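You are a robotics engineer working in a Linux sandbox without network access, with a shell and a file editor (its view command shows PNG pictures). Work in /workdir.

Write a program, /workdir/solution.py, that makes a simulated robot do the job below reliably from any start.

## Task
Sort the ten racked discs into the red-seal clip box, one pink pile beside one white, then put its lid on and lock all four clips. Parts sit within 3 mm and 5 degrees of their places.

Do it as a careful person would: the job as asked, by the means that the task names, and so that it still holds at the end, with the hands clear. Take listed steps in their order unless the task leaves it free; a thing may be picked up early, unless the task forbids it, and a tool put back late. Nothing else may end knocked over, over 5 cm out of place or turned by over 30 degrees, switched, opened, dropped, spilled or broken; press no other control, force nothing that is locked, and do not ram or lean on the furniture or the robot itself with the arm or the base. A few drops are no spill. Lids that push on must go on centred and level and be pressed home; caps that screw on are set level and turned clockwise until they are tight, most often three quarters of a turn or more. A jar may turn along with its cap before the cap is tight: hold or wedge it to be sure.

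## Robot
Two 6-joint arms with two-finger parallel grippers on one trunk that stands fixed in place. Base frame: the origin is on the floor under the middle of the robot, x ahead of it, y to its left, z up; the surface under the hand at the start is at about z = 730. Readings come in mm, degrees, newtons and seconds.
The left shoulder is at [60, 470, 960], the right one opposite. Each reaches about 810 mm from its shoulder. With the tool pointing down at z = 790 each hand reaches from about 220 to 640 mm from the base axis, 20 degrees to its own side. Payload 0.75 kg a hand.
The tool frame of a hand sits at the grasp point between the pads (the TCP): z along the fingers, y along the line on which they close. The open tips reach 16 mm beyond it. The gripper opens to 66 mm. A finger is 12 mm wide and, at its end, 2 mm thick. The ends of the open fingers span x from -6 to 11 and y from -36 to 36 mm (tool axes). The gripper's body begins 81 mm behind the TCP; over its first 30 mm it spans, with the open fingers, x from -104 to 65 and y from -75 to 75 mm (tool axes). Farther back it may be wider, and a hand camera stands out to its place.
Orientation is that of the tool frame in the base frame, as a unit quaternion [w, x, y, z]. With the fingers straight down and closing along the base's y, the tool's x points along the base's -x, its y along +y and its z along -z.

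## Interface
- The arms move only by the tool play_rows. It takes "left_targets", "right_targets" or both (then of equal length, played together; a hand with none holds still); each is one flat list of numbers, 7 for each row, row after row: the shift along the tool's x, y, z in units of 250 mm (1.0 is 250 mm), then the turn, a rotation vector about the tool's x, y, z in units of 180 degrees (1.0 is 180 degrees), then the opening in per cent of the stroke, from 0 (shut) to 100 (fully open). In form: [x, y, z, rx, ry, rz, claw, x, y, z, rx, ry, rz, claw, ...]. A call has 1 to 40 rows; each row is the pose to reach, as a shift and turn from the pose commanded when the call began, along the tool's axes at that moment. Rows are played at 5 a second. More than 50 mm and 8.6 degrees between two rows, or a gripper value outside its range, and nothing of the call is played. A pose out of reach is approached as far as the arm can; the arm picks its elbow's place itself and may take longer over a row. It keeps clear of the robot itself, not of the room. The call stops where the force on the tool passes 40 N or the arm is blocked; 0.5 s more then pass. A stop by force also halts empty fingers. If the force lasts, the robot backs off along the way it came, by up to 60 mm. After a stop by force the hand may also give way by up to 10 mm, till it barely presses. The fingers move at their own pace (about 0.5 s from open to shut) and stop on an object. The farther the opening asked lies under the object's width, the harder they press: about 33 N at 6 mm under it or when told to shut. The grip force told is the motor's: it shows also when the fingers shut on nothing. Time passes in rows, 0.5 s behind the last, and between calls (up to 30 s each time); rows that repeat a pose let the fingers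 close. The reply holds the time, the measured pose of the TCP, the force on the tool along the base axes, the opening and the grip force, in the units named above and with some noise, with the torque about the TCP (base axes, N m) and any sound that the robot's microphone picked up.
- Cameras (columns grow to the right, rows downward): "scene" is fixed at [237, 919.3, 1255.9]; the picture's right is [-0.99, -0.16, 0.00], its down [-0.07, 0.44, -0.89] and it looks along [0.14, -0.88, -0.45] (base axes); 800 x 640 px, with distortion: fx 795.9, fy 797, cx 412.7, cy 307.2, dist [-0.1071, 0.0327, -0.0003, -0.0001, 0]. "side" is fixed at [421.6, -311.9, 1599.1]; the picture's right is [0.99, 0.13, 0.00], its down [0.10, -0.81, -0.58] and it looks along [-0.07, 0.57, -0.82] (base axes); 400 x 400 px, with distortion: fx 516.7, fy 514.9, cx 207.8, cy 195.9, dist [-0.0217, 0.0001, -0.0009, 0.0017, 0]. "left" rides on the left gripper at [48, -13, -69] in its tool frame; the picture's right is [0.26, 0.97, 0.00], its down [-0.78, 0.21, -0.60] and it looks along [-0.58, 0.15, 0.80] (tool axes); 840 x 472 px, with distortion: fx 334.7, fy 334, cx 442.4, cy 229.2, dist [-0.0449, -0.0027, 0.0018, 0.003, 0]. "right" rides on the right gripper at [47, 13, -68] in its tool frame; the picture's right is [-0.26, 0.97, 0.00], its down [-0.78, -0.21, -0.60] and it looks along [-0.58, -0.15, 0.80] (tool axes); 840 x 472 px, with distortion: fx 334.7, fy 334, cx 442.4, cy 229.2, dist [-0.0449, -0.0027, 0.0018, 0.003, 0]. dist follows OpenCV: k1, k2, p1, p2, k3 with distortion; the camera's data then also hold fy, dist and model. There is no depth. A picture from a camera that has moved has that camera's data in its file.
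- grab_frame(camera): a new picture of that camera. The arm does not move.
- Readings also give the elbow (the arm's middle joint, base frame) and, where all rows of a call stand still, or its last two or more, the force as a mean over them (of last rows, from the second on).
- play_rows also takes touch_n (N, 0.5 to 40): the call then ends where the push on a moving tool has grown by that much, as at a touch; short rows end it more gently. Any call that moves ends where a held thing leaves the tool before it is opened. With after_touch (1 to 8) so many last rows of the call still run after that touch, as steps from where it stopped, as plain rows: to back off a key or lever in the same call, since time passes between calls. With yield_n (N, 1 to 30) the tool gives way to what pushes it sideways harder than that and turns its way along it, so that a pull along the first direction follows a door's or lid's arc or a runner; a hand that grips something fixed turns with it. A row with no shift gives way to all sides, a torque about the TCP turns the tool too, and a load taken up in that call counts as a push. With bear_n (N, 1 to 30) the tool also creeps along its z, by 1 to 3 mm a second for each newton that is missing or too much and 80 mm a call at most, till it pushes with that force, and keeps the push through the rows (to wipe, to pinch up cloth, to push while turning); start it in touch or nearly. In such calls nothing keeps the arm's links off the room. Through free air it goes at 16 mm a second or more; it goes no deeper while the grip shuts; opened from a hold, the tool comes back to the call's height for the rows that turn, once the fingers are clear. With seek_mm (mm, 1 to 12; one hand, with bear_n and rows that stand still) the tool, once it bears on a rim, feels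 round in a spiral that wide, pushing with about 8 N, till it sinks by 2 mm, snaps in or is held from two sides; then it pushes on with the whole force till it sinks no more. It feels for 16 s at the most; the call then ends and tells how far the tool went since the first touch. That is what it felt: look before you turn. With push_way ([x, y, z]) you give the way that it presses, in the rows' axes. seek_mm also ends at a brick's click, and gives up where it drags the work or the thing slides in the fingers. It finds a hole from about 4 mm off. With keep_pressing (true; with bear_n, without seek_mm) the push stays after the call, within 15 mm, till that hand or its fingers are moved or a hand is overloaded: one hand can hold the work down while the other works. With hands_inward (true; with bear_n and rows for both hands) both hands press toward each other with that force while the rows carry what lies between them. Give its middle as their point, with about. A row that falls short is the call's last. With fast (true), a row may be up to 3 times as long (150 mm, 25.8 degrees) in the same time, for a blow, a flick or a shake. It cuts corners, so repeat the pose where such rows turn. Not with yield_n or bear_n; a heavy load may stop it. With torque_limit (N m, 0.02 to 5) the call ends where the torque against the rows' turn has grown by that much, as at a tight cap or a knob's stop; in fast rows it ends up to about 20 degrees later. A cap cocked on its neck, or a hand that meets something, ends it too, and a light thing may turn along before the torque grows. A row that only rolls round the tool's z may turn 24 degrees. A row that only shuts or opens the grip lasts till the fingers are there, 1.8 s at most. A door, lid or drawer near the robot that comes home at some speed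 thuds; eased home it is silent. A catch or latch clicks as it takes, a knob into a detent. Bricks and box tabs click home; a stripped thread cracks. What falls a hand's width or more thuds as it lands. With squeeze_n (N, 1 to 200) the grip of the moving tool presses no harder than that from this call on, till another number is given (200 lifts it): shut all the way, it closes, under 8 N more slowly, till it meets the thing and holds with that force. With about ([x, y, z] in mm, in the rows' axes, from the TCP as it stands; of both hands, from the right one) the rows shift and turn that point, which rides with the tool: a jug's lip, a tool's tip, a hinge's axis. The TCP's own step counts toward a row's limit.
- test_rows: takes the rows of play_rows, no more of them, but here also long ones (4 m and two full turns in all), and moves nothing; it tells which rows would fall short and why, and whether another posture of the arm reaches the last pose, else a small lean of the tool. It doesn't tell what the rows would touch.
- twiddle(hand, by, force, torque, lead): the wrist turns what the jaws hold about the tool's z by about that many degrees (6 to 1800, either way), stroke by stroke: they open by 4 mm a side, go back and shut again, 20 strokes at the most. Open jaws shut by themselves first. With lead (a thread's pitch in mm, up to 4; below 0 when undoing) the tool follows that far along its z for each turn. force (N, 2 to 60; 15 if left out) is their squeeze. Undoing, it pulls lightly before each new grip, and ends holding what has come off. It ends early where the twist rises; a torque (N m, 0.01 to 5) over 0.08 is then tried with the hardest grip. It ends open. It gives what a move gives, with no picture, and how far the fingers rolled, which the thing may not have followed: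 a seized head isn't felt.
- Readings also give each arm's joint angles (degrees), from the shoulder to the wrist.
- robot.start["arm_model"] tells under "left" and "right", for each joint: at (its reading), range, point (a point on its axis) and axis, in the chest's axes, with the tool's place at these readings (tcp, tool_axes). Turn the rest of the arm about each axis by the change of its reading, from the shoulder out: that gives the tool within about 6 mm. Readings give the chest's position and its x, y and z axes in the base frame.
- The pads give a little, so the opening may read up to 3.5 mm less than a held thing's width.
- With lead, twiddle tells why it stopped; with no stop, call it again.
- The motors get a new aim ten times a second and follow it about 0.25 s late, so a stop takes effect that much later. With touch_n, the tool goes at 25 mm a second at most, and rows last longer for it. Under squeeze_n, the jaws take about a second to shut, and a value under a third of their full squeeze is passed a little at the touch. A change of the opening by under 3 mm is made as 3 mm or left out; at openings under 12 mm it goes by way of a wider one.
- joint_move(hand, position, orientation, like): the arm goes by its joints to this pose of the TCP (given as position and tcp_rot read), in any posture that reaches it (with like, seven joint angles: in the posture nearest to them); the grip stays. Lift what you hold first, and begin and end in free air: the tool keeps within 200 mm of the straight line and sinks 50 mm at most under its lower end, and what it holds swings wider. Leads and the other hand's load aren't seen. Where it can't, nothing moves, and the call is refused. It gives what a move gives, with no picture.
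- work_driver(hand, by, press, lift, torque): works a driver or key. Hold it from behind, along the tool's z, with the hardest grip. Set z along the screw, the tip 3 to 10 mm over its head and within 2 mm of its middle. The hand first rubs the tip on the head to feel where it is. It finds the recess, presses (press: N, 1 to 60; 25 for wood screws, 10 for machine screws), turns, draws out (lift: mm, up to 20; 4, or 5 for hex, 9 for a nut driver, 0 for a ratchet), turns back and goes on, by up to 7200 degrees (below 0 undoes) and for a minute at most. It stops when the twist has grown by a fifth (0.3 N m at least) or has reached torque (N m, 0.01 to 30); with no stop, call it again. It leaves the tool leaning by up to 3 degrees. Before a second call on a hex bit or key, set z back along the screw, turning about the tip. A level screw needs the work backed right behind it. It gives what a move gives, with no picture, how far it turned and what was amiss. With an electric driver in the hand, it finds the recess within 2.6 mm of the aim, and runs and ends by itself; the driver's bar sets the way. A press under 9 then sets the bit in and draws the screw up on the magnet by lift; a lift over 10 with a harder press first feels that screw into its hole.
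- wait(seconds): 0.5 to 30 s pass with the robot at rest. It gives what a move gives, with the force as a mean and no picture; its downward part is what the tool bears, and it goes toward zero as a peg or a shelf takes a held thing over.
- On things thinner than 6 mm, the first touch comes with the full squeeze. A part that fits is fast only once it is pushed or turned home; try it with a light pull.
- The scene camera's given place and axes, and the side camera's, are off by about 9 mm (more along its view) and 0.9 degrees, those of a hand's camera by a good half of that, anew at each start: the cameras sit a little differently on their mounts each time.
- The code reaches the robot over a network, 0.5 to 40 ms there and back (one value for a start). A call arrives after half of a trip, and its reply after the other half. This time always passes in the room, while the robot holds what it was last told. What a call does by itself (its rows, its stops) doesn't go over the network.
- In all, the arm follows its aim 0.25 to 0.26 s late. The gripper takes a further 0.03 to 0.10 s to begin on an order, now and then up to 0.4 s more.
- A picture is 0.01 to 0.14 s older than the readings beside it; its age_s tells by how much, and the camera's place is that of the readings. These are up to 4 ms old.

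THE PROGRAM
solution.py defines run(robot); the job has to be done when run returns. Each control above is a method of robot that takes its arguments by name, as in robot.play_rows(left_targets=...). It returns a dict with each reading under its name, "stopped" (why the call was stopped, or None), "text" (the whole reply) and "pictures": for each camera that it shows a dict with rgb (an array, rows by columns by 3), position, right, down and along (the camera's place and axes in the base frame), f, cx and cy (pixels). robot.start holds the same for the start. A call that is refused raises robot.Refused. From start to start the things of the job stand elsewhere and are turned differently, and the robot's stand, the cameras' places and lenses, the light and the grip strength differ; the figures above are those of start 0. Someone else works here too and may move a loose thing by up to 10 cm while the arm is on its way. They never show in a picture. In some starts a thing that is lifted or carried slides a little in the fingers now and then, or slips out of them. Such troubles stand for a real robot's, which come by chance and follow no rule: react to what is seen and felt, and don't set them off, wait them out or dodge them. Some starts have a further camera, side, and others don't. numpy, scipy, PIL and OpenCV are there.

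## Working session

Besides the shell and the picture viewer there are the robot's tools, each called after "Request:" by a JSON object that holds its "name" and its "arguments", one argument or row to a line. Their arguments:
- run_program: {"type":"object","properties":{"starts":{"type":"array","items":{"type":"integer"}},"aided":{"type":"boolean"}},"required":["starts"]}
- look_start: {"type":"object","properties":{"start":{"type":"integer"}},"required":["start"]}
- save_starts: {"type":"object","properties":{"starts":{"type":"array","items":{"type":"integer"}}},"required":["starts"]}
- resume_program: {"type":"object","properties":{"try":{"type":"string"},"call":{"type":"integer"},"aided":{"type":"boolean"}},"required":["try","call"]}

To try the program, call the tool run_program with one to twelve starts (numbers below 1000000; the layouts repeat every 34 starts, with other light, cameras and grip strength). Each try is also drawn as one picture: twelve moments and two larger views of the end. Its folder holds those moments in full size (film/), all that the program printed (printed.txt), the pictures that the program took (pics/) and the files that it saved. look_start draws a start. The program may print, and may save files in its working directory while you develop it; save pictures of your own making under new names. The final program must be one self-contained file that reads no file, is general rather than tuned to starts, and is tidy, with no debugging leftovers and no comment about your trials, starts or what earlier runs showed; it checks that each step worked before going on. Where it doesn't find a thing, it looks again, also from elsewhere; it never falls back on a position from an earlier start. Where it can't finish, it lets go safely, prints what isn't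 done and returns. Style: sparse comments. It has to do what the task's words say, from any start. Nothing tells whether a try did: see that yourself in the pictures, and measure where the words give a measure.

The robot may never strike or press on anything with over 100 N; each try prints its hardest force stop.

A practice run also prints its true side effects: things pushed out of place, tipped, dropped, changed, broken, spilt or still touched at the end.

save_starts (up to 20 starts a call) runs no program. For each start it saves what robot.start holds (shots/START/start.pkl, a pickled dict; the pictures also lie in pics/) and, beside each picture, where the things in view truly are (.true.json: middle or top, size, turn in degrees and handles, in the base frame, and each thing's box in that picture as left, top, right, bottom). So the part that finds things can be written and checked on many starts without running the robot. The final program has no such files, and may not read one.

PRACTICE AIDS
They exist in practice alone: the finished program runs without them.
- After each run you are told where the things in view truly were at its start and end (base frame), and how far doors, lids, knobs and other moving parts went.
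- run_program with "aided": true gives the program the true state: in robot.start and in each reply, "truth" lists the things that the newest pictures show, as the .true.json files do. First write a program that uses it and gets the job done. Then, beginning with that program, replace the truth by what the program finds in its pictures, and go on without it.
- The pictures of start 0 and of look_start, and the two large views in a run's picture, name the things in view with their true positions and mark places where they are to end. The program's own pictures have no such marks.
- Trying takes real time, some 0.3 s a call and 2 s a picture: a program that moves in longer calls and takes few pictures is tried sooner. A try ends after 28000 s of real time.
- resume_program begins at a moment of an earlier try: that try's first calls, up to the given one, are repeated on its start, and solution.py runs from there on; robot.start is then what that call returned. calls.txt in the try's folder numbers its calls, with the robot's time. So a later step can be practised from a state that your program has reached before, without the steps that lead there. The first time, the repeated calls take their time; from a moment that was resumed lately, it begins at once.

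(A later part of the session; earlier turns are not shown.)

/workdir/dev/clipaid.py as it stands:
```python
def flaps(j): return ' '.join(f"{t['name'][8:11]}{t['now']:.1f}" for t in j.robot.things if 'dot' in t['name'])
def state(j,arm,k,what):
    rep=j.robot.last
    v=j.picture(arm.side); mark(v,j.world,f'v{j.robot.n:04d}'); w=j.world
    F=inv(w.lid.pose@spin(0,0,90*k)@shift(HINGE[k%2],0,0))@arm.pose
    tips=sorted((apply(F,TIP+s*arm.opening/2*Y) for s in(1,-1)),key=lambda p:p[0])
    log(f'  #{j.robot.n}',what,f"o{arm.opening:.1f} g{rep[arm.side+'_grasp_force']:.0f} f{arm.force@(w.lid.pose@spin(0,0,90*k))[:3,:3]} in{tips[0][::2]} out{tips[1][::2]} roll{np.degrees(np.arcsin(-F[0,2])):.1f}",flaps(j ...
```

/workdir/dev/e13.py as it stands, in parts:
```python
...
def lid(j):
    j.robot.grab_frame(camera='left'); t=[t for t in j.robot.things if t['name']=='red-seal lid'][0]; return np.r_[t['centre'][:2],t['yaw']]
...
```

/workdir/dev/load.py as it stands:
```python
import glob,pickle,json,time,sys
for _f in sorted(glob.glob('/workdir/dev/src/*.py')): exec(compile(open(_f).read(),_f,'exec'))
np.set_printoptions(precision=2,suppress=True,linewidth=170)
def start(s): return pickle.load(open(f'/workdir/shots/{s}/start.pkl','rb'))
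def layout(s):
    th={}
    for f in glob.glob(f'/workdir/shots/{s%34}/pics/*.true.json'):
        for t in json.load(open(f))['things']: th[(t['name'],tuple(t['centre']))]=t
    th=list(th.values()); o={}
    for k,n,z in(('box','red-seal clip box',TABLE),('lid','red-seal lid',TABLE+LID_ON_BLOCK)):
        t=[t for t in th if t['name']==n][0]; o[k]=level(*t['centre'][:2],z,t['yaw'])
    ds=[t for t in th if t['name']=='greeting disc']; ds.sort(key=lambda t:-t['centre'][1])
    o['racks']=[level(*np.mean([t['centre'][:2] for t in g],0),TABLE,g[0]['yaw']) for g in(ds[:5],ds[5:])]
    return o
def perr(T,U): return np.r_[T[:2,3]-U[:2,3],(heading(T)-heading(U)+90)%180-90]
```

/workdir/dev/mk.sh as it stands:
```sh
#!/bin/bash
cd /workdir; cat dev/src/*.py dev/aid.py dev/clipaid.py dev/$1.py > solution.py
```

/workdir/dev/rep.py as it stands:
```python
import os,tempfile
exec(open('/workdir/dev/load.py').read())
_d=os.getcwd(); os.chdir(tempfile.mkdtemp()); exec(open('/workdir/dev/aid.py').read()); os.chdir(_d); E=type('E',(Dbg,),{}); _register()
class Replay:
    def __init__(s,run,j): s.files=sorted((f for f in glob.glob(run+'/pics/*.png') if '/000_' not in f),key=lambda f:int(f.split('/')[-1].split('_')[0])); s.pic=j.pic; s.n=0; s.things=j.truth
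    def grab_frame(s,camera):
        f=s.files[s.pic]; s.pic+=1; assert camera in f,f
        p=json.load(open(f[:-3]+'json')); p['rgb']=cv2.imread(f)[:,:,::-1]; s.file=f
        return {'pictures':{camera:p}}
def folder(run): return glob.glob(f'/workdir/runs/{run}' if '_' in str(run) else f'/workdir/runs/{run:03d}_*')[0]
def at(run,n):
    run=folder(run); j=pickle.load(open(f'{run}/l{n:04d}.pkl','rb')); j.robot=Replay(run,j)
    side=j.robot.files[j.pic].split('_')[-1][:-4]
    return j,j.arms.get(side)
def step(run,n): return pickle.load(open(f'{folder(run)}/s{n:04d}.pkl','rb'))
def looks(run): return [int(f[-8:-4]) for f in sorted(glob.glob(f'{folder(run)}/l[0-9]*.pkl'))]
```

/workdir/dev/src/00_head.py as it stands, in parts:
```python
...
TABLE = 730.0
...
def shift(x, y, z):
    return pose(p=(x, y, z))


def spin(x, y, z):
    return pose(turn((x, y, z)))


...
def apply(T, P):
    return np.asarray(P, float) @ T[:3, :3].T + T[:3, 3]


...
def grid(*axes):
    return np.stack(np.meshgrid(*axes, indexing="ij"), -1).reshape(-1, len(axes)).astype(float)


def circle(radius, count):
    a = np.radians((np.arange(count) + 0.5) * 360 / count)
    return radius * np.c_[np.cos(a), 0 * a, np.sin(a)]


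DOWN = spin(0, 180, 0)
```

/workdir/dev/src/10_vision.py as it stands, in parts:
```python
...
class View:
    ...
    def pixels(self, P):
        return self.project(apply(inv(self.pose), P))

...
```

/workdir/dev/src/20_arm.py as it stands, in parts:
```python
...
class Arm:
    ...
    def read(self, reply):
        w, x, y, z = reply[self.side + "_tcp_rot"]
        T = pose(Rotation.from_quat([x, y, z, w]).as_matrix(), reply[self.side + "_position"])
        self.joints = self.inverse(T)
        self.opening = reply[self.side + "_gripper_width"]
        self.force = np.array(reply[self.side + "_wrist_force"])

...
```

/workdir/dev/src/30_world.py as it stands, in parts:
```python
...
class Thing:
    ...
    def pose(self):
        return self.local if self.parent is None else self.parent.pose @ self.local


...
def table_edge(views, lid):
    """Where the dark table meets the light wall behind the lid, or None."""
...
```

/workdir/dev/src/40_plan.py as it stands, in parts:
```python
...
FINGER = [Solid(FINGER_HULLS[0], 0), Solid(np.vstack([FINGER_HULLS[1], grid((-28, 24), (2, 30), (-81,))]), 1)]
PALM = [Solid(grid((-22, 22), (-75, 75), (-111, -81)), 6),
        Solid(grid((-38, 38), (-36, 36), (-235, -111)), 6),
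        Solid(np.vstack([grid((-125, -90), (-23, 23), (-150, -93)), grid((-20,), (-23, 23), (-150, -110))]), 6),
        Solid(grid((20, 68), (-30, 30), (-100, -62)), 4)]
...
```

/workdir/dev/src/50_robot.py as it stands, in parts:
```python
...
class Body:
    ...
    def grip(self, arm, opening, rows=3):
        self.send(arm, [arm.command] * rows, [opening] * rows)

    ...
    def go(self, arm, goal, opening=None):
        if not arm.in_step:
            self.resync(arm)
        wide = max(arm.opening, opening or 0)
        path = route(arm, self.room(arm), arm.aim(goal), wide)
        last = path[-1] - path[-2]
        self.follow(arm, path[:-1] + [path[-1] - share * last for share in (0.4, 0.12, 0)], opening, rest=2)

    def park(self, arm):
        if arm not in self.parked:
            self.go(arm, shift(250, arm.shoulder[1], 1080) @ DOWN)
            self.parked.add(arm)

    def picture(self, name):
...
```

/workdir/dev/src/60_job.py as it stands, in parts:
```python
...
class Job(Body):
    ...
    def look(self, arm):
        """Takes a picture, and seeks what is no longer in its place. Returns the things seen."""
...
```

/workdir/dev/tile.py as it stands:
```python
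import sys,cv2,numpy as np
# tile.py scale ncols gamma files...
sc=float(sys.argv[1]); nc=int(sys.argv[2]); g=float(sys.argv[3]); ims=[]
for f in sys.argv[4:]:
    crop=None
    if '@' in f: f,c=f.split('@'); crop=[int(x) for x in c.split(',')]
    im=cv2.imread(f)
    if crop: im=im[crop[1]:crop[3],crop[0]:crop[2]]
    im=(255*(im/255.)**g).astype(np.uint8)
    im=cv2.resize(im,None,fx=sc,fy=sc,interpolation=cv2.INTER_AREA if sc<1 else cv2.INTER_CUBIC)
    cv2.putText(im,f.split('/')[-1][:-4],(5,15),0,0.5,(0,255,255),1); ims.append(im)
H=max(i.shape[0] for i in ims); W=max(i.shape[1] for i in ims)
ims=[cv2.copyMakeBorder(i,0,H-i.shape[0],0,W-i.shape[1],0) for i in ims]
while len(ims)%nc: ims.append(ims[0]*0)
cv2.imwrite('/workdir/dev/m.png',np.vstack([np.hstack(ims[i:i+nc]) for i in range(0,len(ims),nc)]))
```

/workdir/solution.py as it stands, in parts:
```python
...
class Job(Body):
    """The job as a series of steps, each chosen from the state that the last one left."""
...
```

```bash
cd /workdir; cat > dev/e14.py <<'E'
def run(robot):
    j=Job(robot); a=j.arms['left']; j.park(j.arms['right'])
    for i,(yaw,o) in enumerate(((90,66),(90,10),(0,10))):
        j.go(a,shift(330,430,1000)@spin(0,0,yaw)@DOWN,o); j.grip(a,o,4)
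        v=j.picture('scene'); im=(255*(v.rgb[:,:,::-1].clip(0,255)/255)**.6).astype(np.uint8); im=cv2.resize(im,None,fx=2,fy=2)
        for s in PALM:
            for p in v.pixels(apply(a.pose,s.points)): cv2.circle(im,(int(2*p[0]),int(2*p[1])),3,(0,0,255),-1)
        for s in FINGER:
            for sg in (1,-1):
                for p in v.pixels(apply(a.pose,(s.points+a.opening/2*Y)*(1,sg,1))): cv2.circle(im,(int(2*p[0]),int(2*p[1])),2,(0,255,0),-1)
        c=(2*v.pixels(apply(a.pose,[(0,0,-80)]))[0]).astype(int); im=np.pad(im,((400,400),(400,400),(0,0))); c+=400
        cv2.imwrite(f'g{i}.png',im[c[1]-300:c[1]+300,c[0]-300:c[0]+300])
E
dev/mk.sh e14
```

```text
(no output)
```

Request:
{"name": "run_program", "arguments": {
  "starts": [11]
}}

```text
start 11: the program ran to its end; ended at 19 s after 12 calls; force stops 0; side effects: none; picture: runs/041_start11/film.png
truly, at the start (base frame, mm): red-seal clip box middle [365.0, 33.0, 760.0], turned 25.0 degrees; greeting disc middle [292.0, 302.0, 775.0], turned -111.0 degrees; greeting disc middle [325.0, 289.0, 775.0], turned -111.0 degrees; greeting disc middle [359.0, 276.0, 775.0], turned -111.0 degrees; greeting disc middle [392.0, 263.0, 775.0], turned -111.0 degrees; greeting disc middle [426.0, 250.0, 775.0], turned -111.0 degrees; greeting disc middle [434.0, -159.0, 775.0], turned -88.0 degrees; greeting disc middle [470.0, -157.0, 775.0], turned -88.0 degrees; greeting disc middle [506.0, -156.0, 775.0], turned -88.0 degrees; greeting disc middle [542.0, -154.0, 775.0], turned -88.0 degrees; greeting disc middle [578.0, -153.0, 775.0], turned -88.0 degrees; red-seal lid middle [542.0, 19.0, 776.0], turned -93.0 degrees; red lid four-dot clip middle [477.0, 22.0, 780.0], turned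 to 0.0 degrees (shut 90.0, open 0.0); disc rack middle [359.0, 276.0, 744.0], turned -111.0 degrees; red lid three-dot clip middle [546.0, 111.0, 780.0], turned to 0.0 degrees (shut 90.0, open 0.0); lid block middle [542.0, 19.0, 752.0], turned -93.0 degrees
truly, at the end (base frame, mm): red-seal clip box middle [365.0, 33.0, 760.0], turned 25.0 degrees; greeting disc middle [292.0, 302.0, 775.0], turned -111.0 degrees; greeting disc middle [325.0, 289.0, 775.0], turned -111.0 degrees; greeting disc middle [359.0, 276.0, 775.0], turned -111.0 degrees; greeting disc middle [392.0, 263.0, 775.0], turned -111.0 degrees; greeting disc middle [426.0, 250.0, 775.0], turned -111.0 degrees; greeting disc middle [434.0, -159.0, 775.0], turned -88.0 degrees; greeting disc middle [470.0, -157.0, 775.0], turned -88.0 degrees; greeting disc middle [506.0, -156.0, 775.0], turned -88.0 degrees; greeting disc middle [542.0, -154.0, 775.0], turned -88.0 degrees; greeting disc middle [578.0, -153.0, 775.0], turned -88.0 degrees; red-seal lid middle [542.0, 19.0, 776.0], turned -93.0 degrees; disc rack middle [359.0, 276.0, 744.0], turned -111.0 degrees; red lid three-dot clip middle [546.0, 111.0, 780.0], turned to 0.0 degrees (shut 90.0, open 0.0)
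truly, parts that move: red lid four-dot clip turns from 90 (shut) to 0 (open) degrees: 0 at the start, 0 to 0 on the way, 0 at the end; red lid three-dot clip turns from 90 (shut) to 0 (open) degrees: 0 at the start, 0 to 0 on the way, 0 at the end
```

```bash
cd /workdir; python3 dev/tile.py 0.85 3 1 runs/041_start11/g0.png runs/041_start11/g1.png runs/041_start11/g2.png
```

```text
(no output)
```

View /workdir/dev/m.png

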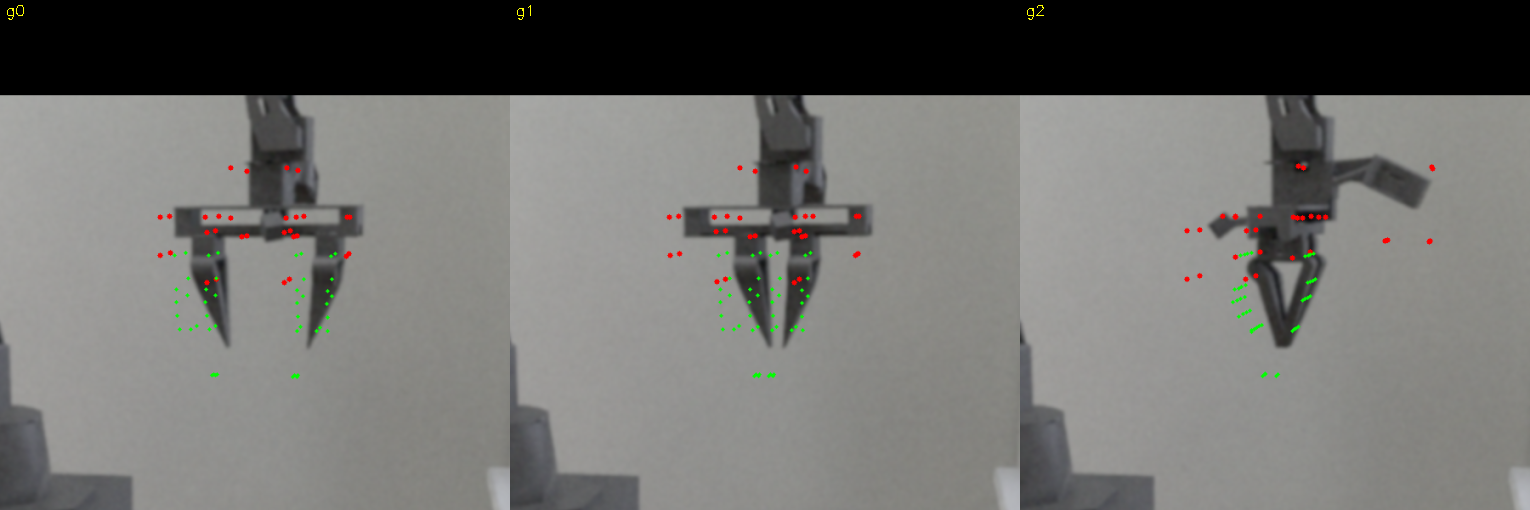

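```bash
cd /workdir; cat > dev/t_wall3.py <<'E'
exec(open('/workdir/dev/rep.py').read())
ims=[]
for run in sys.argv[1:]:
    o=run[4:]+' '
    for n in looks(run)[:12]:
        j,arm=at(run,n); w=j.world
        if w.lid.parent is not None: break
        seen=Job.look(j,arm); v=j.view
        if w.lid.local is None: continue
        e=table_edge([v],w.lid.pose); o+=f'{e and round(e)}({v.pose[0,3]:.0f},{v.pose[2,3]-TABLE:.0f}) '
        if e and len(ims)<2 and run==sys.argv[1]:
            im=(255*(v.rgb[:,:,::-1].clip(0,255)/255)**.7).astype(np.uint8).copy()
            for x,c in((585,(0,255,0)),(e,(0,0,255))):
                for p in v.pixels(grid((x,),np.arange(-400,600,25),(TABLE,))): cv2.circle(im,(int(p[0]),int(p[1])),1,c,-1)
            ims.append(im)
    print(o)
cv2.imwrite('/workdir/dev/m.png',np.hstack(ims))
E
python3 dev/t_wall3.py 036_start21 036_start19 036_start6 036_start7 036_start32 026_start13 018_start14 018_start29
```

```text
start21 585(290,391) 587(296,389) 588(217,386) 589(218,396) 595(295,401) 603(252,385) None(463,179) None(462,148) None(462,134) 
start19 None(292,388) None(294,388) 590(216,397) None(218,395) 588(290,389) None(257,386) None(464,192) None(462,166) None(461,150) 
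start6 587(289,395) 599(298,387) 605(219,395) 604(216,395) 584(288,386) 598(254,384) 587(365,183) 591(364,156) 585(364,141) 
start7 546(289,396) 546(299,384) None(219,396) 540(218,395) 535(289,390) 535(255,384) None(412,178) None(412,152) None(412,137) 
start32 574(284,394) 576(295,388) 574(218,386) 575(219,394) 601(290,399) 594(251,387) 581(429,169) 573(430,143) None(430,129) 
start13 594(289,397) 604(295,386) 588(217,386) 588(218,394) 593(298,392) 610(253,387) None(380,178) None(384,147) None(383,134) 
start14 621(331,404) None(335,389) 611(251,396) 605(250,405) 602(333,392) 598(284,403) 607(407,238) 606(406,191) None(406,163) 604(406,238) None(289,221) None(287,167) 
start29 733(230,360) 727(150,365) 725(250,408) 731(316,399) 729(290,396) 745(436,237) None(434,191) None(433,161) 744(432,234) None(357,224) None(358,169) 
```

View /workdir/dev/m.png

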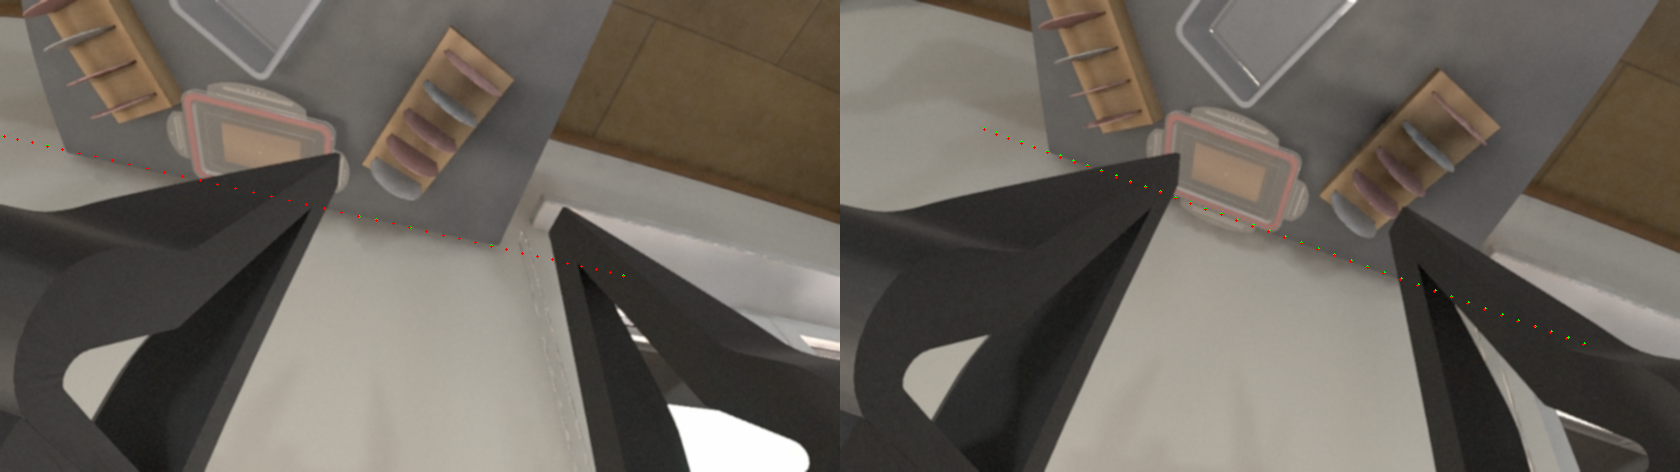

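```bash
cd /workdir; sed -n 76,200p dev/src/10_vision.py
```

```text
    def only(self, keep):
        return Edges(self.channel, self.points[keep], self.tangents[keep], self.inward[keep])

    def moved(self, T):
        R = T[:3, :3].T
        return Edges(self.channel, apply(T, self.points), self.tangents @ R, self.inward @ R)


class Match:
    """Edge strength across an outline, as seen with the thing at T in the camera's frame."""

    def __init__(self, view, edges, T, reach):
        seen = edges.moved(T)
        uv = view.project(seen.points)
        along = unit(view.project(seen.points + 0.1 * seen.tangents) - uv)
        normal = along[:, ::-1] * (-1, 1)
        normal *= np.sign(((view.project(seen.points + 0.1 * seen.inward) - uv) * normal).sum(1))[:, None]
        self.visible = view.shows(uv)
        scale = view.focal[0] / max(np.median(seen.points[:, 2]), 60)
        reach = max(reach, round(1.2 * scale))
        self.offsets = np.arange(-reach, reach + 0.1, 0.5)
        k = int(np.clip(round(2 * SOFTNESS[edges.channel] * scale), 2, 5))
        line = uv[:, None] + np.arange(-2 * reach - k, 2 * reach + k + 1)[:, None] * normal[:, None] / 2
        profile = sum(sample(view.channels[edges.channel], line + t * along[:, None])
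                      for t in (-1.5, 0, 1.5)) / 3
        step = (profile[:, 2 * k:] - profile[:, :-2 * k]) / view.floor[edges.channel]
        self.strength = (norm(step, axis=2) if step.ndim == 3 else step) * view.shows(line[:, k:-k])
        slope = np.stack([((view.project(seen.points + 0.01 * e) - uv) * normal).sum(1) / 0.01
                          for e in np.eye(3)], 1)
        own = slope @ T[:3, :3]
        self.by_camera = -np.c_[slope, np.radians(np.cross(seen.points, slope))]
        self.by_thing = np.c_[own, np.radians(np.cross(edges.points, own))]

        a, b, c = self.strength[:, :-2], self.strength[:, 1:-1], self.strength[:, 2:]
        peaks = np.where((b >= a) & (b >= c) & (b > 1), b * np.exp(-0.5 * (self.offsets[1:-1] / reach) ** 2), 0)
        i = peaks.argmax(1)
        a, b, c = (v[np.arange(len(i)), i] for v in (a, b, c))
        self.error = self.offsets[i + 1] + 0.5 * np.clip(0.5 * (a - c) / np.minimum(a - 2 * b + c, -1e-6), -1, 1)
        self.found = self.visible & peaks.any(1)
        self.weight = self.found * np.clip(b / 2.5, 0, 1) / (1 + (3 * self.error / reach) ** 2) ** 2
        self.good = self.found & (abs(self.error) < max(0.7 + 0.25 * k, 0.9 * scale))
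        self.lengthwise = abs(edges.tangents[:, 0]) > 0.7
        self.normal = normal


def settle(matches, prior, start=None, spread=0.0):
    """Fits a state with covariance prior to the edges that matches(state, reach) yields.

    matches gives (Match, Jacobian) pairs. Returns the state, its covariance and the last pairs.
    """
    n = len(prior)
    state = np.zeros(n) if start is None else start
    root = np.linalg.cholesky(prior + 1e-9 * np.eye(n))
    for reach in (6, 4, 3, 2, 2) if spread < 6 else (9, 6, 4, 3, 2, 2):
        pairs = matches(state, reach)
        J = np.vstack([j for _, j in pairs]) @ root
        w = np.concatenate([m.weight for m, _ in pairs])
        e = np.concatenate([m.error for m, _ in pairs])
        white = np.linalg.solve(root, state)
        cover = inv(np.eye(n) + J.T @ (J * w[:, None]))
        state = state + root @ cover @ (J.T @ (w * e) - white)
    return state, root @ cover @ root.T, matches(state, 2)


def gamble(matches, prior, state, most=60):
    """Draws states from the prior and homes in on the one whose edges lie best on the picture's."""
    root = np.linalg.cholesky(prior + 1e-9 * np.eye(len(prior)))
    pairs = matches(state, 2)
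    J = np.vstack([j[m.visible] for m, j in pairs]) @ root
    if len(J) < 8:
        return state, 0.0
    _, size, axes = np.linalg.svd(J / np.sqrt(len(J)), full_matrices=False)
    spread = norm(size)
    if spread < 1.2:
        return state, spread
    reach = int(min(most, 4 * spread + 3))
    pairs = matches(state, reach)
    merit = np.clip(np.vstack([m.strength[m.visible] for m, _ in pairs]) / 3, 0, 1)
    thin = slice(None, None, max(1, len(J) // 200))
    merit, J = merit[thin], J[thin]
    axes, size = axes[size > 0.4], size[size > 0.4]
    J, home = J @ axes.T, axes @ np.linalg.solve(root, state)
    rows = np.arange(len(J))
    best, width = np.zeros((1, len(axes))), 1.3 * size
    for blur in (9, 5, 3, 1.5, 0.7):
        blur = min(blur, spread / 2)
        wide = maximum_filter1d(merit, int(2 * blur) * 2 + 1, axis=1)
        wide = np.pad(wide - wide.mean(1, keepdims=True), ((0, 0), (1, 1)))
        draws = best[RNG.integers(len(best), size=4000 if spread > 6 else 800)]
        draws = np.vstack([best, draws + RNG.normal(size=draws.shape) * width / size])
        index = np.clip(np.rint(2 * (draws @ J.T + reach)) + 1, 0, wide.shape[1] - 1).astype(int)
        score = wide[rows, index].sum(1) - 0.5 * ((draws + home) ** 2).sum(1)
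        best, width = draws[np.argsort(-score)[:25]], np.minimum(size, 0.6 * blur)
    return state + root @ axes.T @ best[0], spread


def agreement(pairs):
    """The share of the visible outline that lies on edges, and how many of its points do."""
    good = sum(int(m.good.sum()) for m, _ in pairs)
    return good / max(1, sum(int(m.visible.sum()) for m, _ in pairs)), good


# ---------------------------------------------------------------- outlines

def ring(hx, hy, radius):
    points, normals = [], []
    for k in range(4):
        a, b = (hx, hy) if k % 2 == 0 else (hy, hx)
        R = turn((0, 0, 90 * k))
        for t in np.linspace(-1, 1, 14 if k % 2 == 0 else 20):
            points.append(R @ (a, t * (b - radius - 2), 0))
            normals.append(R[:, 0])
        for t in (22.5, 45, 67.5):
            d = turn((0, 0, t))[:, 0]
            points.append(R @ ((a - radius, b - radius, 0) + radius * d))
            normals.append(R @ d)
    return np.array(points), np.array(normals)


def band(channel, outer, inner):
    """Outline of a bright band; each border is half length, half width, radius, top, bottom."""
    borders = [(*ring(*size[:3]), size[3], size[4], sign) for size, sign in ((outer, 1), (inner, -1))]

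    def outline(eye):
        parts = []
```

```bash
cd /workdir; wc -l dev/src/*.py; cat dev/src/00_head.py dev/src/10_vision.py
```

```text
  115 dev/src/00_head.py
  291 dev/src/10_vision.py
  127 dev/src/20_arm.py
  321 dev/src/30_world.py
  138 dev/src/40_plan.py
  134 dev/src/50_robot.py
  558 dev/src/60_job.py
 1684 total
"""Sort the racked discs into the clip box, put its lid on and lock the clips.

Lengths are in mm, angles in degrees, poses are 4 x 4 matrices.
"""
import contextlib
import itertools

import cv2
import numpy as np
from scipy.linalg import block_diag
from scipy.ndimage import maximum_filter1d
from scipy.spatial import ConvexHull
from scipy.spatial.transform import Rotation

inv, norm = np.linalg.inv, np.linalg.norm
X, Y, Z = np.eye(3)
RNG = np.random.default_rng(0)
SIDES = ("left", "right")
TABLE = 730.0
BENCH_EDGE, BENCH_TOP = 185.0, 835.0

DISC_R, DISC_T, DISC_PITCH = 35.0, 1.2, 1.5
SLOTS = (-72.0, -36.0, 0.0, 36.0, 72.0)
RACK = np.array([41.2, 90.3, 27.5])
DISC_IN_RACK = 45.0
BOX = np.array([79.5, 52.0, 60.0])
BOX_FLOOR = 2.2
PILE_X = 35.3
# The lid's frame lies in the plane of its seal.
LID = np.array([82.5, 55.0])
LID_ON_BLOCK, LID_ON_BOX = 48.25, 63.6
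BLOCK = np.array([45.0, 25.0, 45.0])
HINGE = np.array([83.0, 54.4])
FLAP_HALF, FLAP_LENGTH = (28.7, 52.5), 21.0


class Trouble(Exception):
    """A step could not be done."""


# ---------------------------------------------------------------- geometry

def turn(v):
    return Rotation.from_rotvec(np.radians(v)).as_matrix()


def rotvec(R):
    return Rotation.from_matrix(R[:3, :3]).as_rotvec(degrees=True)


def pose(R=np.eye(3), p=(0, 0, 0)):
    T = np.eye(4)
    T[:3, :3], T[:3, 3] = R, p
    return T


def shift(x, y, z):
    return pose(p=(x, y, z))


def spin(x, y, z):
    return pose(turn((x, y, z)))


def twist(v):
    return pose(turn(v[3:]), v[:3])


def untwist(T):
    return np.r_[T[:3, 3], rotvec(T)]


def apply(T, P):
    return np.asarray(P, float) @ T[:3, :3].T + T[:3, 3]


def unit(v):
    return v / (norm(v, axis=-1, keepdims=True) + 1e-12)


def heading(T):
    return np.degrees(np.arctan2(T[1, 0], T[0, 0]))


def level(x, y, z, yaw):
    return pose(turn((0, 0, yaw)), (x, y, z))


def adjoint(T):
    """Turns a small motion of a frame into that of a frame which sits at T in it."""
    back, A = T[:3, :3].T, np.zeros((6, 6))
    A[:3, :3] = A[3:, 3:] = back
    A[:3, 3:] = back @ np.radians(np.cross(np.eye(3), T[:3, 3])).T
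    return A


def blend(A, B, t):
    R = A[:3, :3] @ turn(t * rotvec(inv(A) @ B))
    return pose(R, A[:3, 3] + t * (B[:3, 3] - A[:3, 3]))


def gap(A, B):
    return norm(A[:3, 3] - B[:3, 3]), norm(rotvec(inv(A) @ B))


def grid(*axes):
    return np.stack(np.meshgrid(*axes, indexing="ij"), -1).reshape(-1, len(axes)).astype(float)


def circle(radius, count):
    a = np.radians((np.arange(count) + 0.5) * 360 / count)
    return radius * np.c_[np.cos(a), 0 * a, np.sin(a)]


DOWN = spin(0, 180, 0)


# ------------------------------------------------------------------ vision

SOFTNESS = {"light": 0.4, "red": 1.2, "wood": 1.0, "any": 0.4}


class View:
    """A picture with its lens, the channels that show the things, and a mask."""

    def __init__(self, name, picture):
        self.name = name
        self.focal = np.array([picture["f"], picture.get("fy", picture["f"])])
        self.centre = np.array([picture["cx"], picture["cy"]])
        self.dist = np.array(picture.get("dist", np.zeros(5)), float)
        axes = np.array([picture["right"], picture["down"], picture["along"]]).T
        self.given = pose(Rotation.from_matrix(axes).as_matrix(), picture["position"])
        self.pose = self.given
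        self.rgb = cv2.GaussianBlur(np.asarray(picture["rgb"], np.float32), (0, 0), 0.8)
        r, g, b = cv2.split(self.rgb)
        total = r + g + b + 30
        light = np.log(total)
        red = 2 * (r - g - np.maximum(g - b, 0)) / total
        wood = 3 * (g - b) / total
        self.channels = {"light": light, "red": red, "wood": wood,
                         "any": cv2.merge([0.7 * light, red, wood])}
        self.floor = {name: 0.012 + 2.5 * grain(self.channels[name]) for name in ("light", "red", "wood")}
        self.floor["any"] = 1.2 * self.floor["light"]
        self.clear = np.zeros(light.shape, np.uint8)
        self.clear[4:-4, 4:-4] = 1

    def project(self, P):
        """Pixels of points given in the camera's frame."""
        z = np.maximum(P[..., 2], 1)
        x, y = P[..., 0] / z, P[..., 1] / z
        r = np.minimum(x * x + y * y, 2.6 if self.name in SIDES else 0.8)
        k1, k2, p1, p2, k3 = self.dist
        g = 1 + r * (k1 + r * (k2 + r * k3))
        uv = np.stack([x * g + 2 * p1 * x * y + p2 * (r + 2 * x * x),
                       y * g + p1 * (r + 2 * y * y) + 2 * p2 * x * y], -1)
        return np.where(P[..., 2:] > 5, uv * self.focal + self.centre, -1000)

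    def pixels(self, P):
        return self.project(apply(inv(self.pose), P))

    def shows(self, uv):
        return sample(self.clear, uv, cv2.INTER_NEAREST, cv2.BORDER_CONSTANT) > 0

    def hide(self, P, margin=3):
        """Masks the convex hull of points given in the camera's frame."""
        P = P[P[:, 2] > 5]
        if len(P) > 2:
            hull = cv2.convexHull(np.clip(self.project(P), -4000, 4000).astype(np.int32))
            cv2.fillConvexPoly(self.clear, hull, 0)
            cv2.polylines(self.clear, [hull], True, 0, 2 * margin + 1)


def grain(image):
    image = cv2.blur(image, (1, 4))
    return 1.48 * float(np.median(abs(image[::3, 2:] - image[::3, :-2])))


def sample(image, uv, how=cv2.INTER_LINEAR, border=cv2.BORDER_REPLICATE):
    grid = uv.reshape(-1, uv.shape[-2], 2).astype(np.float32)
    out = cv2.remap(image, grid, None, how, borderMode=border)
    return out.reshape(uv.shape[:-1] + image.shape[2:])


class Edges:
    """Points on an outline, with tangents and directions to the brighter side."""

    def __init__(self, channel, points, tangents, inward):
        self.channel = channel
        self.points, self.tangents, self.inward = points, tangents, inward

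    def only(self, keep):
        return Edges(self.channel, self.points[keep], self.tangents[keep], self.inward[keep])

    def moved(self, T):
        R = T[:3, :3].T
        return Edges(self.channel, apply(T, self.points), self.tangents @ R, self.inward @ R)


class Match:
    """Edge strength across an outline, as seen with the thing at T in the camera's frame."""

    def __init__(self, view, edges, T, reach):
        seen = edges.moved(T)
        uv = view.project(seen.points)
        along = unit(view.project(seen.points + 0.1 * seen.tangents) - uv)
        normal = along[:, ::-1] * (-1, 1)
        normal *= np.sign(((view.project(seen.points + 0.1 * seen.inward) - uv) * normal).sum(1))[:, None]
        self.visible = view.shows(uv)
        scale = view.focal[0] / max(np.median(seen.points[:, 2]), 60)
        reach = max(reach, round(1.2 * scale))
        self.offsets = np.arange(-reach, reach + 0.1, 0.5)
        k = int(np.clip(round(2 * SOFTNESS[edges.channel] * scale), 2, 5))
        line = uv[:, None] + np.arange(-2 * reach - k, 2 * reach + k + 1)[:, None] * normal[:, None] / 2
        profile = sum(sample(view.channels[edges.channel], line + t * along[:, None])
                      for t in (-1.5, 0, 1.5)) / 3
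        step = (profile[:, 2 * k:] - profile[:, :-2 * k]) / view.floor[edges.channel]
        self.strength = (norm(step, axis=2) if step.ndim == 3 else step) * view.shows(line[:, k:-k])
        slope = np.stack([((view.project(seen.points + 0.01 * e) - uv) * normal).sum(1) / 0.01
                          for e in np.eye(3)], 1)
        own = slope @ T[:3, :3]
        self.by_camera = -np.c_[slope, np.radians(np.cross(seen.points, slope))]
        self.by_thing = np.c_[own, np.radians(np.cross(edges.points, own))]

        a, b, c = self.strength[:, :-2], self.strength[:, 1:-1], self.strength[:, 2:]
        peaks = np.where((b >= a) & (b >= c) & (b > 1), b * np.exp(-0.5 * (self.offsets[1:-1] / reach) ** 2), 0)
        i = peaks.argmax(1)
        a, b, c = (v[np.arange(len(i)), i] for v in (a, b, c))
        self.error = self.offsets[i + 1] + 0.5 * np.clip(0.5 * (a - c) / np.minimum(a - 2 * b + c, -1e-6), -1, 1)
        self.found = self.visible & peaks.any(1)
        self.weight = self.found * np.clip(b / 2.5, 0, 1) / (1 + (3 * self.error / reach) ** 2) ** 2
        self.good = self.found & (abs(self.error) < max(0.7 + 0.25 * k, 0.9 * scale))
        self.lengthwise = abs(edges.tangents[:, 0]) > 0.7
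        self.normal = normal


def settle(matches, prior, start=None, spread=0.0):
    """Fits a state with covariance prior to the edges that matches(state, reach) yields.

    matches gives (Match, Jacobian) pairs. Returns the state, its covariance and the last pairs.
    """
    n = len(prior)
    state = np.zeros(n) if start is None else start
    root = np.linalg.cholesky(prior + 1e-9 * np.eye(n))
    for reach in (6, 4, 3, 2, 2) if spread < 6 else (9, 6, 4, 3, 2, 2):
        pairs = matches(state, reach)
        J = np.vstack([j for _, j in pairs]) @ root
        w = np.concatenate([m.weight for m, _ in pairs])
        e = np.concatenate([m.error for m, _ in pairs])
        white = np.linalg.solve(root, state)
        cover = inv(np.eye(n) + J.T @ (J * w[:, None]))
        state = state + root @ cover @ (J.T @ (w * e) - white)
    return state, root @ cover @ root.T, matches(state, 2)


def gamble(matches, prior, state, most=60):
    """Draws states from the prior and homes in on the one whose edges lie best on the picture's."""
    root = np.linalg.cholesky(prior + 1e-9 * np.eye(len(prior)))
    pairs = matches(state, 2)
    J = np.vstack([j[m.visible] for m, j in pairs]) @ root
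    if len(J) < 8:
        return state, 0.0
    _, size, axes = np.linalg.svd(J / np.sqrt(len(J)), full_matrices=False)
    spread = norm(size)
    if spread < 1.2:
        return state, spread
    reach = int(min(most, 4 * spread + 3))
    pairs = matches(state, reach)
    merit = np.clip(np.vstack([m.strength[m.visible] for m, _ in pairs]) / 3, 0, 1)
    thin = slice(None, None, max(1, len(J) // 200))
    merit, J = merit[thin], J[thin]
    axes, size = axes[size > 0.4], size[size > 0.4]
    J, home = J @ axes.T, axes @ np.linalg.solve(root, state)
    rows = np.arange(len(J))
    best, width = np.zeros((1, len(axes))), 1.3 * size
    for blur in (9, 5, 3, 1.5, 0.7):
        blur = min(blur, spread / 2)
        wide = maximum_filter1d(merit, int(2 * blur) * 2 + 1, axis=1)
        wide = np.pad(wide - wide.mean(1, keepdims=True), ((0, 0), (1, 1)))
        draws = best[RNG.integers(len(best), size=4000 if spread > 6 else 800)]
        draws = np.vstack([best, draws + RNG.normal(size=draws.shape) * width / size])
        index = np.clip(np.rint(2 * (draws @ J.T + reach)) + 1, 0, wide.shape[1] - 1).astype(int)
        score = wide[rows, index].sum(1) - 0.5 * ((draws + home) ** 2).sum(1)
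        best, width = draws[np.argsort(-score)[:25]], np.minimum(size, 0.6 * blur)
    return state + root @ axes.T @ best[0], spread


def agreement(pairs):
    """The share of the visible outline that lies on edges, and how many of its points do."""
    good = sum(int(m.good.sum()) for m, _ in pairs)
    return good / max(1, sum(int(m.visible.sum()) for m, _ in pairs)), good


# ---------------------------------------------------------------- outlines

def ring(hx, hy, radius):
    points, normals = [], []
    for k in range(4):
        a, b = (hx, hy) if k % 2 == 0 else (hy, hx)
        R = turn((0, 0, 90 * k))
        for t in np.linspace(-1, 1, 14 if k % 2 == 0 else 20):
            points.append(R @ (a, t * (b - radius - 2), 0))
            normals.append(R[:, 0])
        for t in (22.5, 45, 67.5):
            d = turn((0, 0, t))[:, 0]
            points.append(R @ ((a - radius, b - radius, 0) + radius * d))
            normals.append(R @ d)
    return np.array(points), np.array(normals)


def band(channel, outer, inner):
    """Outline of a bright band; each border is half length, half width, radius, top, bottom."""
    borders = [(*ring(*size[:3]), size[3], size[4], sign) for size, sign in ((outer, 1), (inner, -1))]

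    def outline(eye):
        parts = []
        for P, N, top, bottom, sign in borders:
            height = np.where(((eye - P) * N).sum(1) * sign > 0, bottom, top)
            parts.append((P + height[:, None] * Z, np.cross(Z, N), -sign * N))
        return Edges(channel, *map(np.vstack, zip(*parts)))
    return outline


def disc_outline(eye):
    """A disc lies in the xz plane of its frame."""
    out = circle(1, 60)
    P = DISC_R * out
    face = np.sign(eye[1]) * np.where(((eye - P) * out).sum(1) > 0, -1, 1)
    return Edges("any", P + face[:, None] * DISC_T / 2 * Y, np.cross(Y, out), -out)


def rack_outline(eye):
    parts = []
    for k in range(4):
        a, b = RACK[:2] if k % 2 == 0 else RACK[1::-1]
        out, along, _ = turn((0, 0, 90 * k)).T
        near = eye @ out > a
        t = np.linspace(-0.92, 0.92, 32 if k % 2 == 0 else 20)[:, None]
        parts.append((a * out + t * b * along + (0 if near else RACK[2]) * Z,
                      0 * t + along, 0 * t + (Z if near else -out)))
    return Edges("wood", *map(np.vstack, zip(*parts)))


OUTLINES = {"box": band("light", (79.5, 52.0, 12.2, 58.3, 56.5), (74.4, 46.9, 9.4, 60.4, 55.0)),
            "lid": band("red", (79.8, 52.4, 13.2, 0, 0), (73.4, 46.2, 9.2, 0.1, -0.2)),
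            "disc": disc_outline, "rack": rack_outline}


def crossing(T, axis, eye, P):
    """Where the sight lines from P to the eye cross a plane of the frame T, if they do."""
    eye, P = apply(inv(T), eye), apply(inv(T), P)
    t = P[:, axis] / (P[:, axis] - eye[axis] + 1e-9)
    between = (t > 0) & (t < 1) & (abs(P[:, axis]) > 3)
    return np.where(between[:, None], P + t[:, None] * (eye - P), 1e4)


def behind_disc(T, eye, P):
    return norm(crossing(T, 1, eye, P), axis=1) < DISC_R + 2


def behind_lid(T, eye, P):
    hit = abs(crossing(T, 2, eye, P)[:, :2])
    return ((hit < LID + 3).all(1) | (hit < (HINGE[0] + FLAP_LENGTH + 2, FLAP_HALF[0] + 2)).all(1)
            | (hit < (FLAP_HALF[1] + 2, HINGE[1] + FLAP_LENGTH + 2)).all(1))


# Three straight edges of the finger on the tool's +y side, with the jaws shut.
FINGER_LINES = (((8.06, 3.07, 14.83), (15.14, 18.25, -20.21), 14, (-0.7, -0.7, -0.3)),
                ((6.0, 0.04, 16.83), (0.0, 0.17, 16.75), 5, (0, 1, -0.3)),
                ((-3.71, 0.54, 11.86), (-23.95, 6.14, -44.22), 22, (0.6, 1, 0)))
FINGER_HULLS = (np.array([(x, y, z) for x in (-2.5, 8.5) for y, z in ((-0.5, 17.5), (2.5, 17.5))]
                         + [(x, y, -21) for x in (-17, 16) for y in (3, 19)]),
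                np.array([(x, y, z) for y in (4, 28) for x, z in
                          ((15, -21), (25, -33), (30, -44), (29, -54), (24, -62), (-30, -60), (-26, -46))]
                         + [(-17, 3, -21), (-17, 19, -21), (16, 3, -21), (16, 19, -21)], float))
TIP = np.array([2.9, 0.0, 16.6])


def finger_outline(opening):
    parts = []
    for (a, b, n, inward), sign in itertools.product(FINGER_LINES, (1, -1)):
        t, mirror = np.linspace(0, 1, n)[:, None], np.array([1, sign, 1])
        way = np.subtract(b, a)
        parts.append(((a + t * way + opening / 2 * Y) * mirror, 0 * t + unit(way) * mirror,
                      0 * t - np.multiply(inward, mirror)))
    return Edges("light", *map(np.vstack, zip(*parts)))


def fit_mount(shots, mount):
    """The hand camera's true pose on the tool, from (view, opening) pairs that show the fingers."""
    across, along = np.arange(-13, 13.1, 1.3), np.arange(-26, 26.1, 2.0)
    moves = np.stack(np.meshgrid(across, across, along), -1).reshape(-1, 3)
    score = 0
    for view, opening in shots:
        edges = finger_outline(opening)
        normal = Match(view, edges, inv(mount), 2).normal
        uv = view.project(apply(inv(mount), edges.points) - moves[:, None])
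        light = cv2.GaussianBlur(view.channels["light"], (0, 0), 2.5)
        score += np.clip(sample(light, uv + 4 * normal) - sample(light, uv - 4 * normal), -0.4, 0.4).mean(1)

    def matches(state, reach):
        found = [Match(v, finger_outline(o), inv(mount @ twist(state)), reach) for v, o in shots]
        return [(m, m.by_camera) for m in found]

    prior = np.diag(np.square([5, 5, 9, 0.5, 0.5, 0.5])) * 4
    state, _, pairs = settle(matches, prior, np.r_[moves[score.argmax()], 0, 0, 0], 9)
    return mount @ twist(state), agreement(pairs)[0]
```

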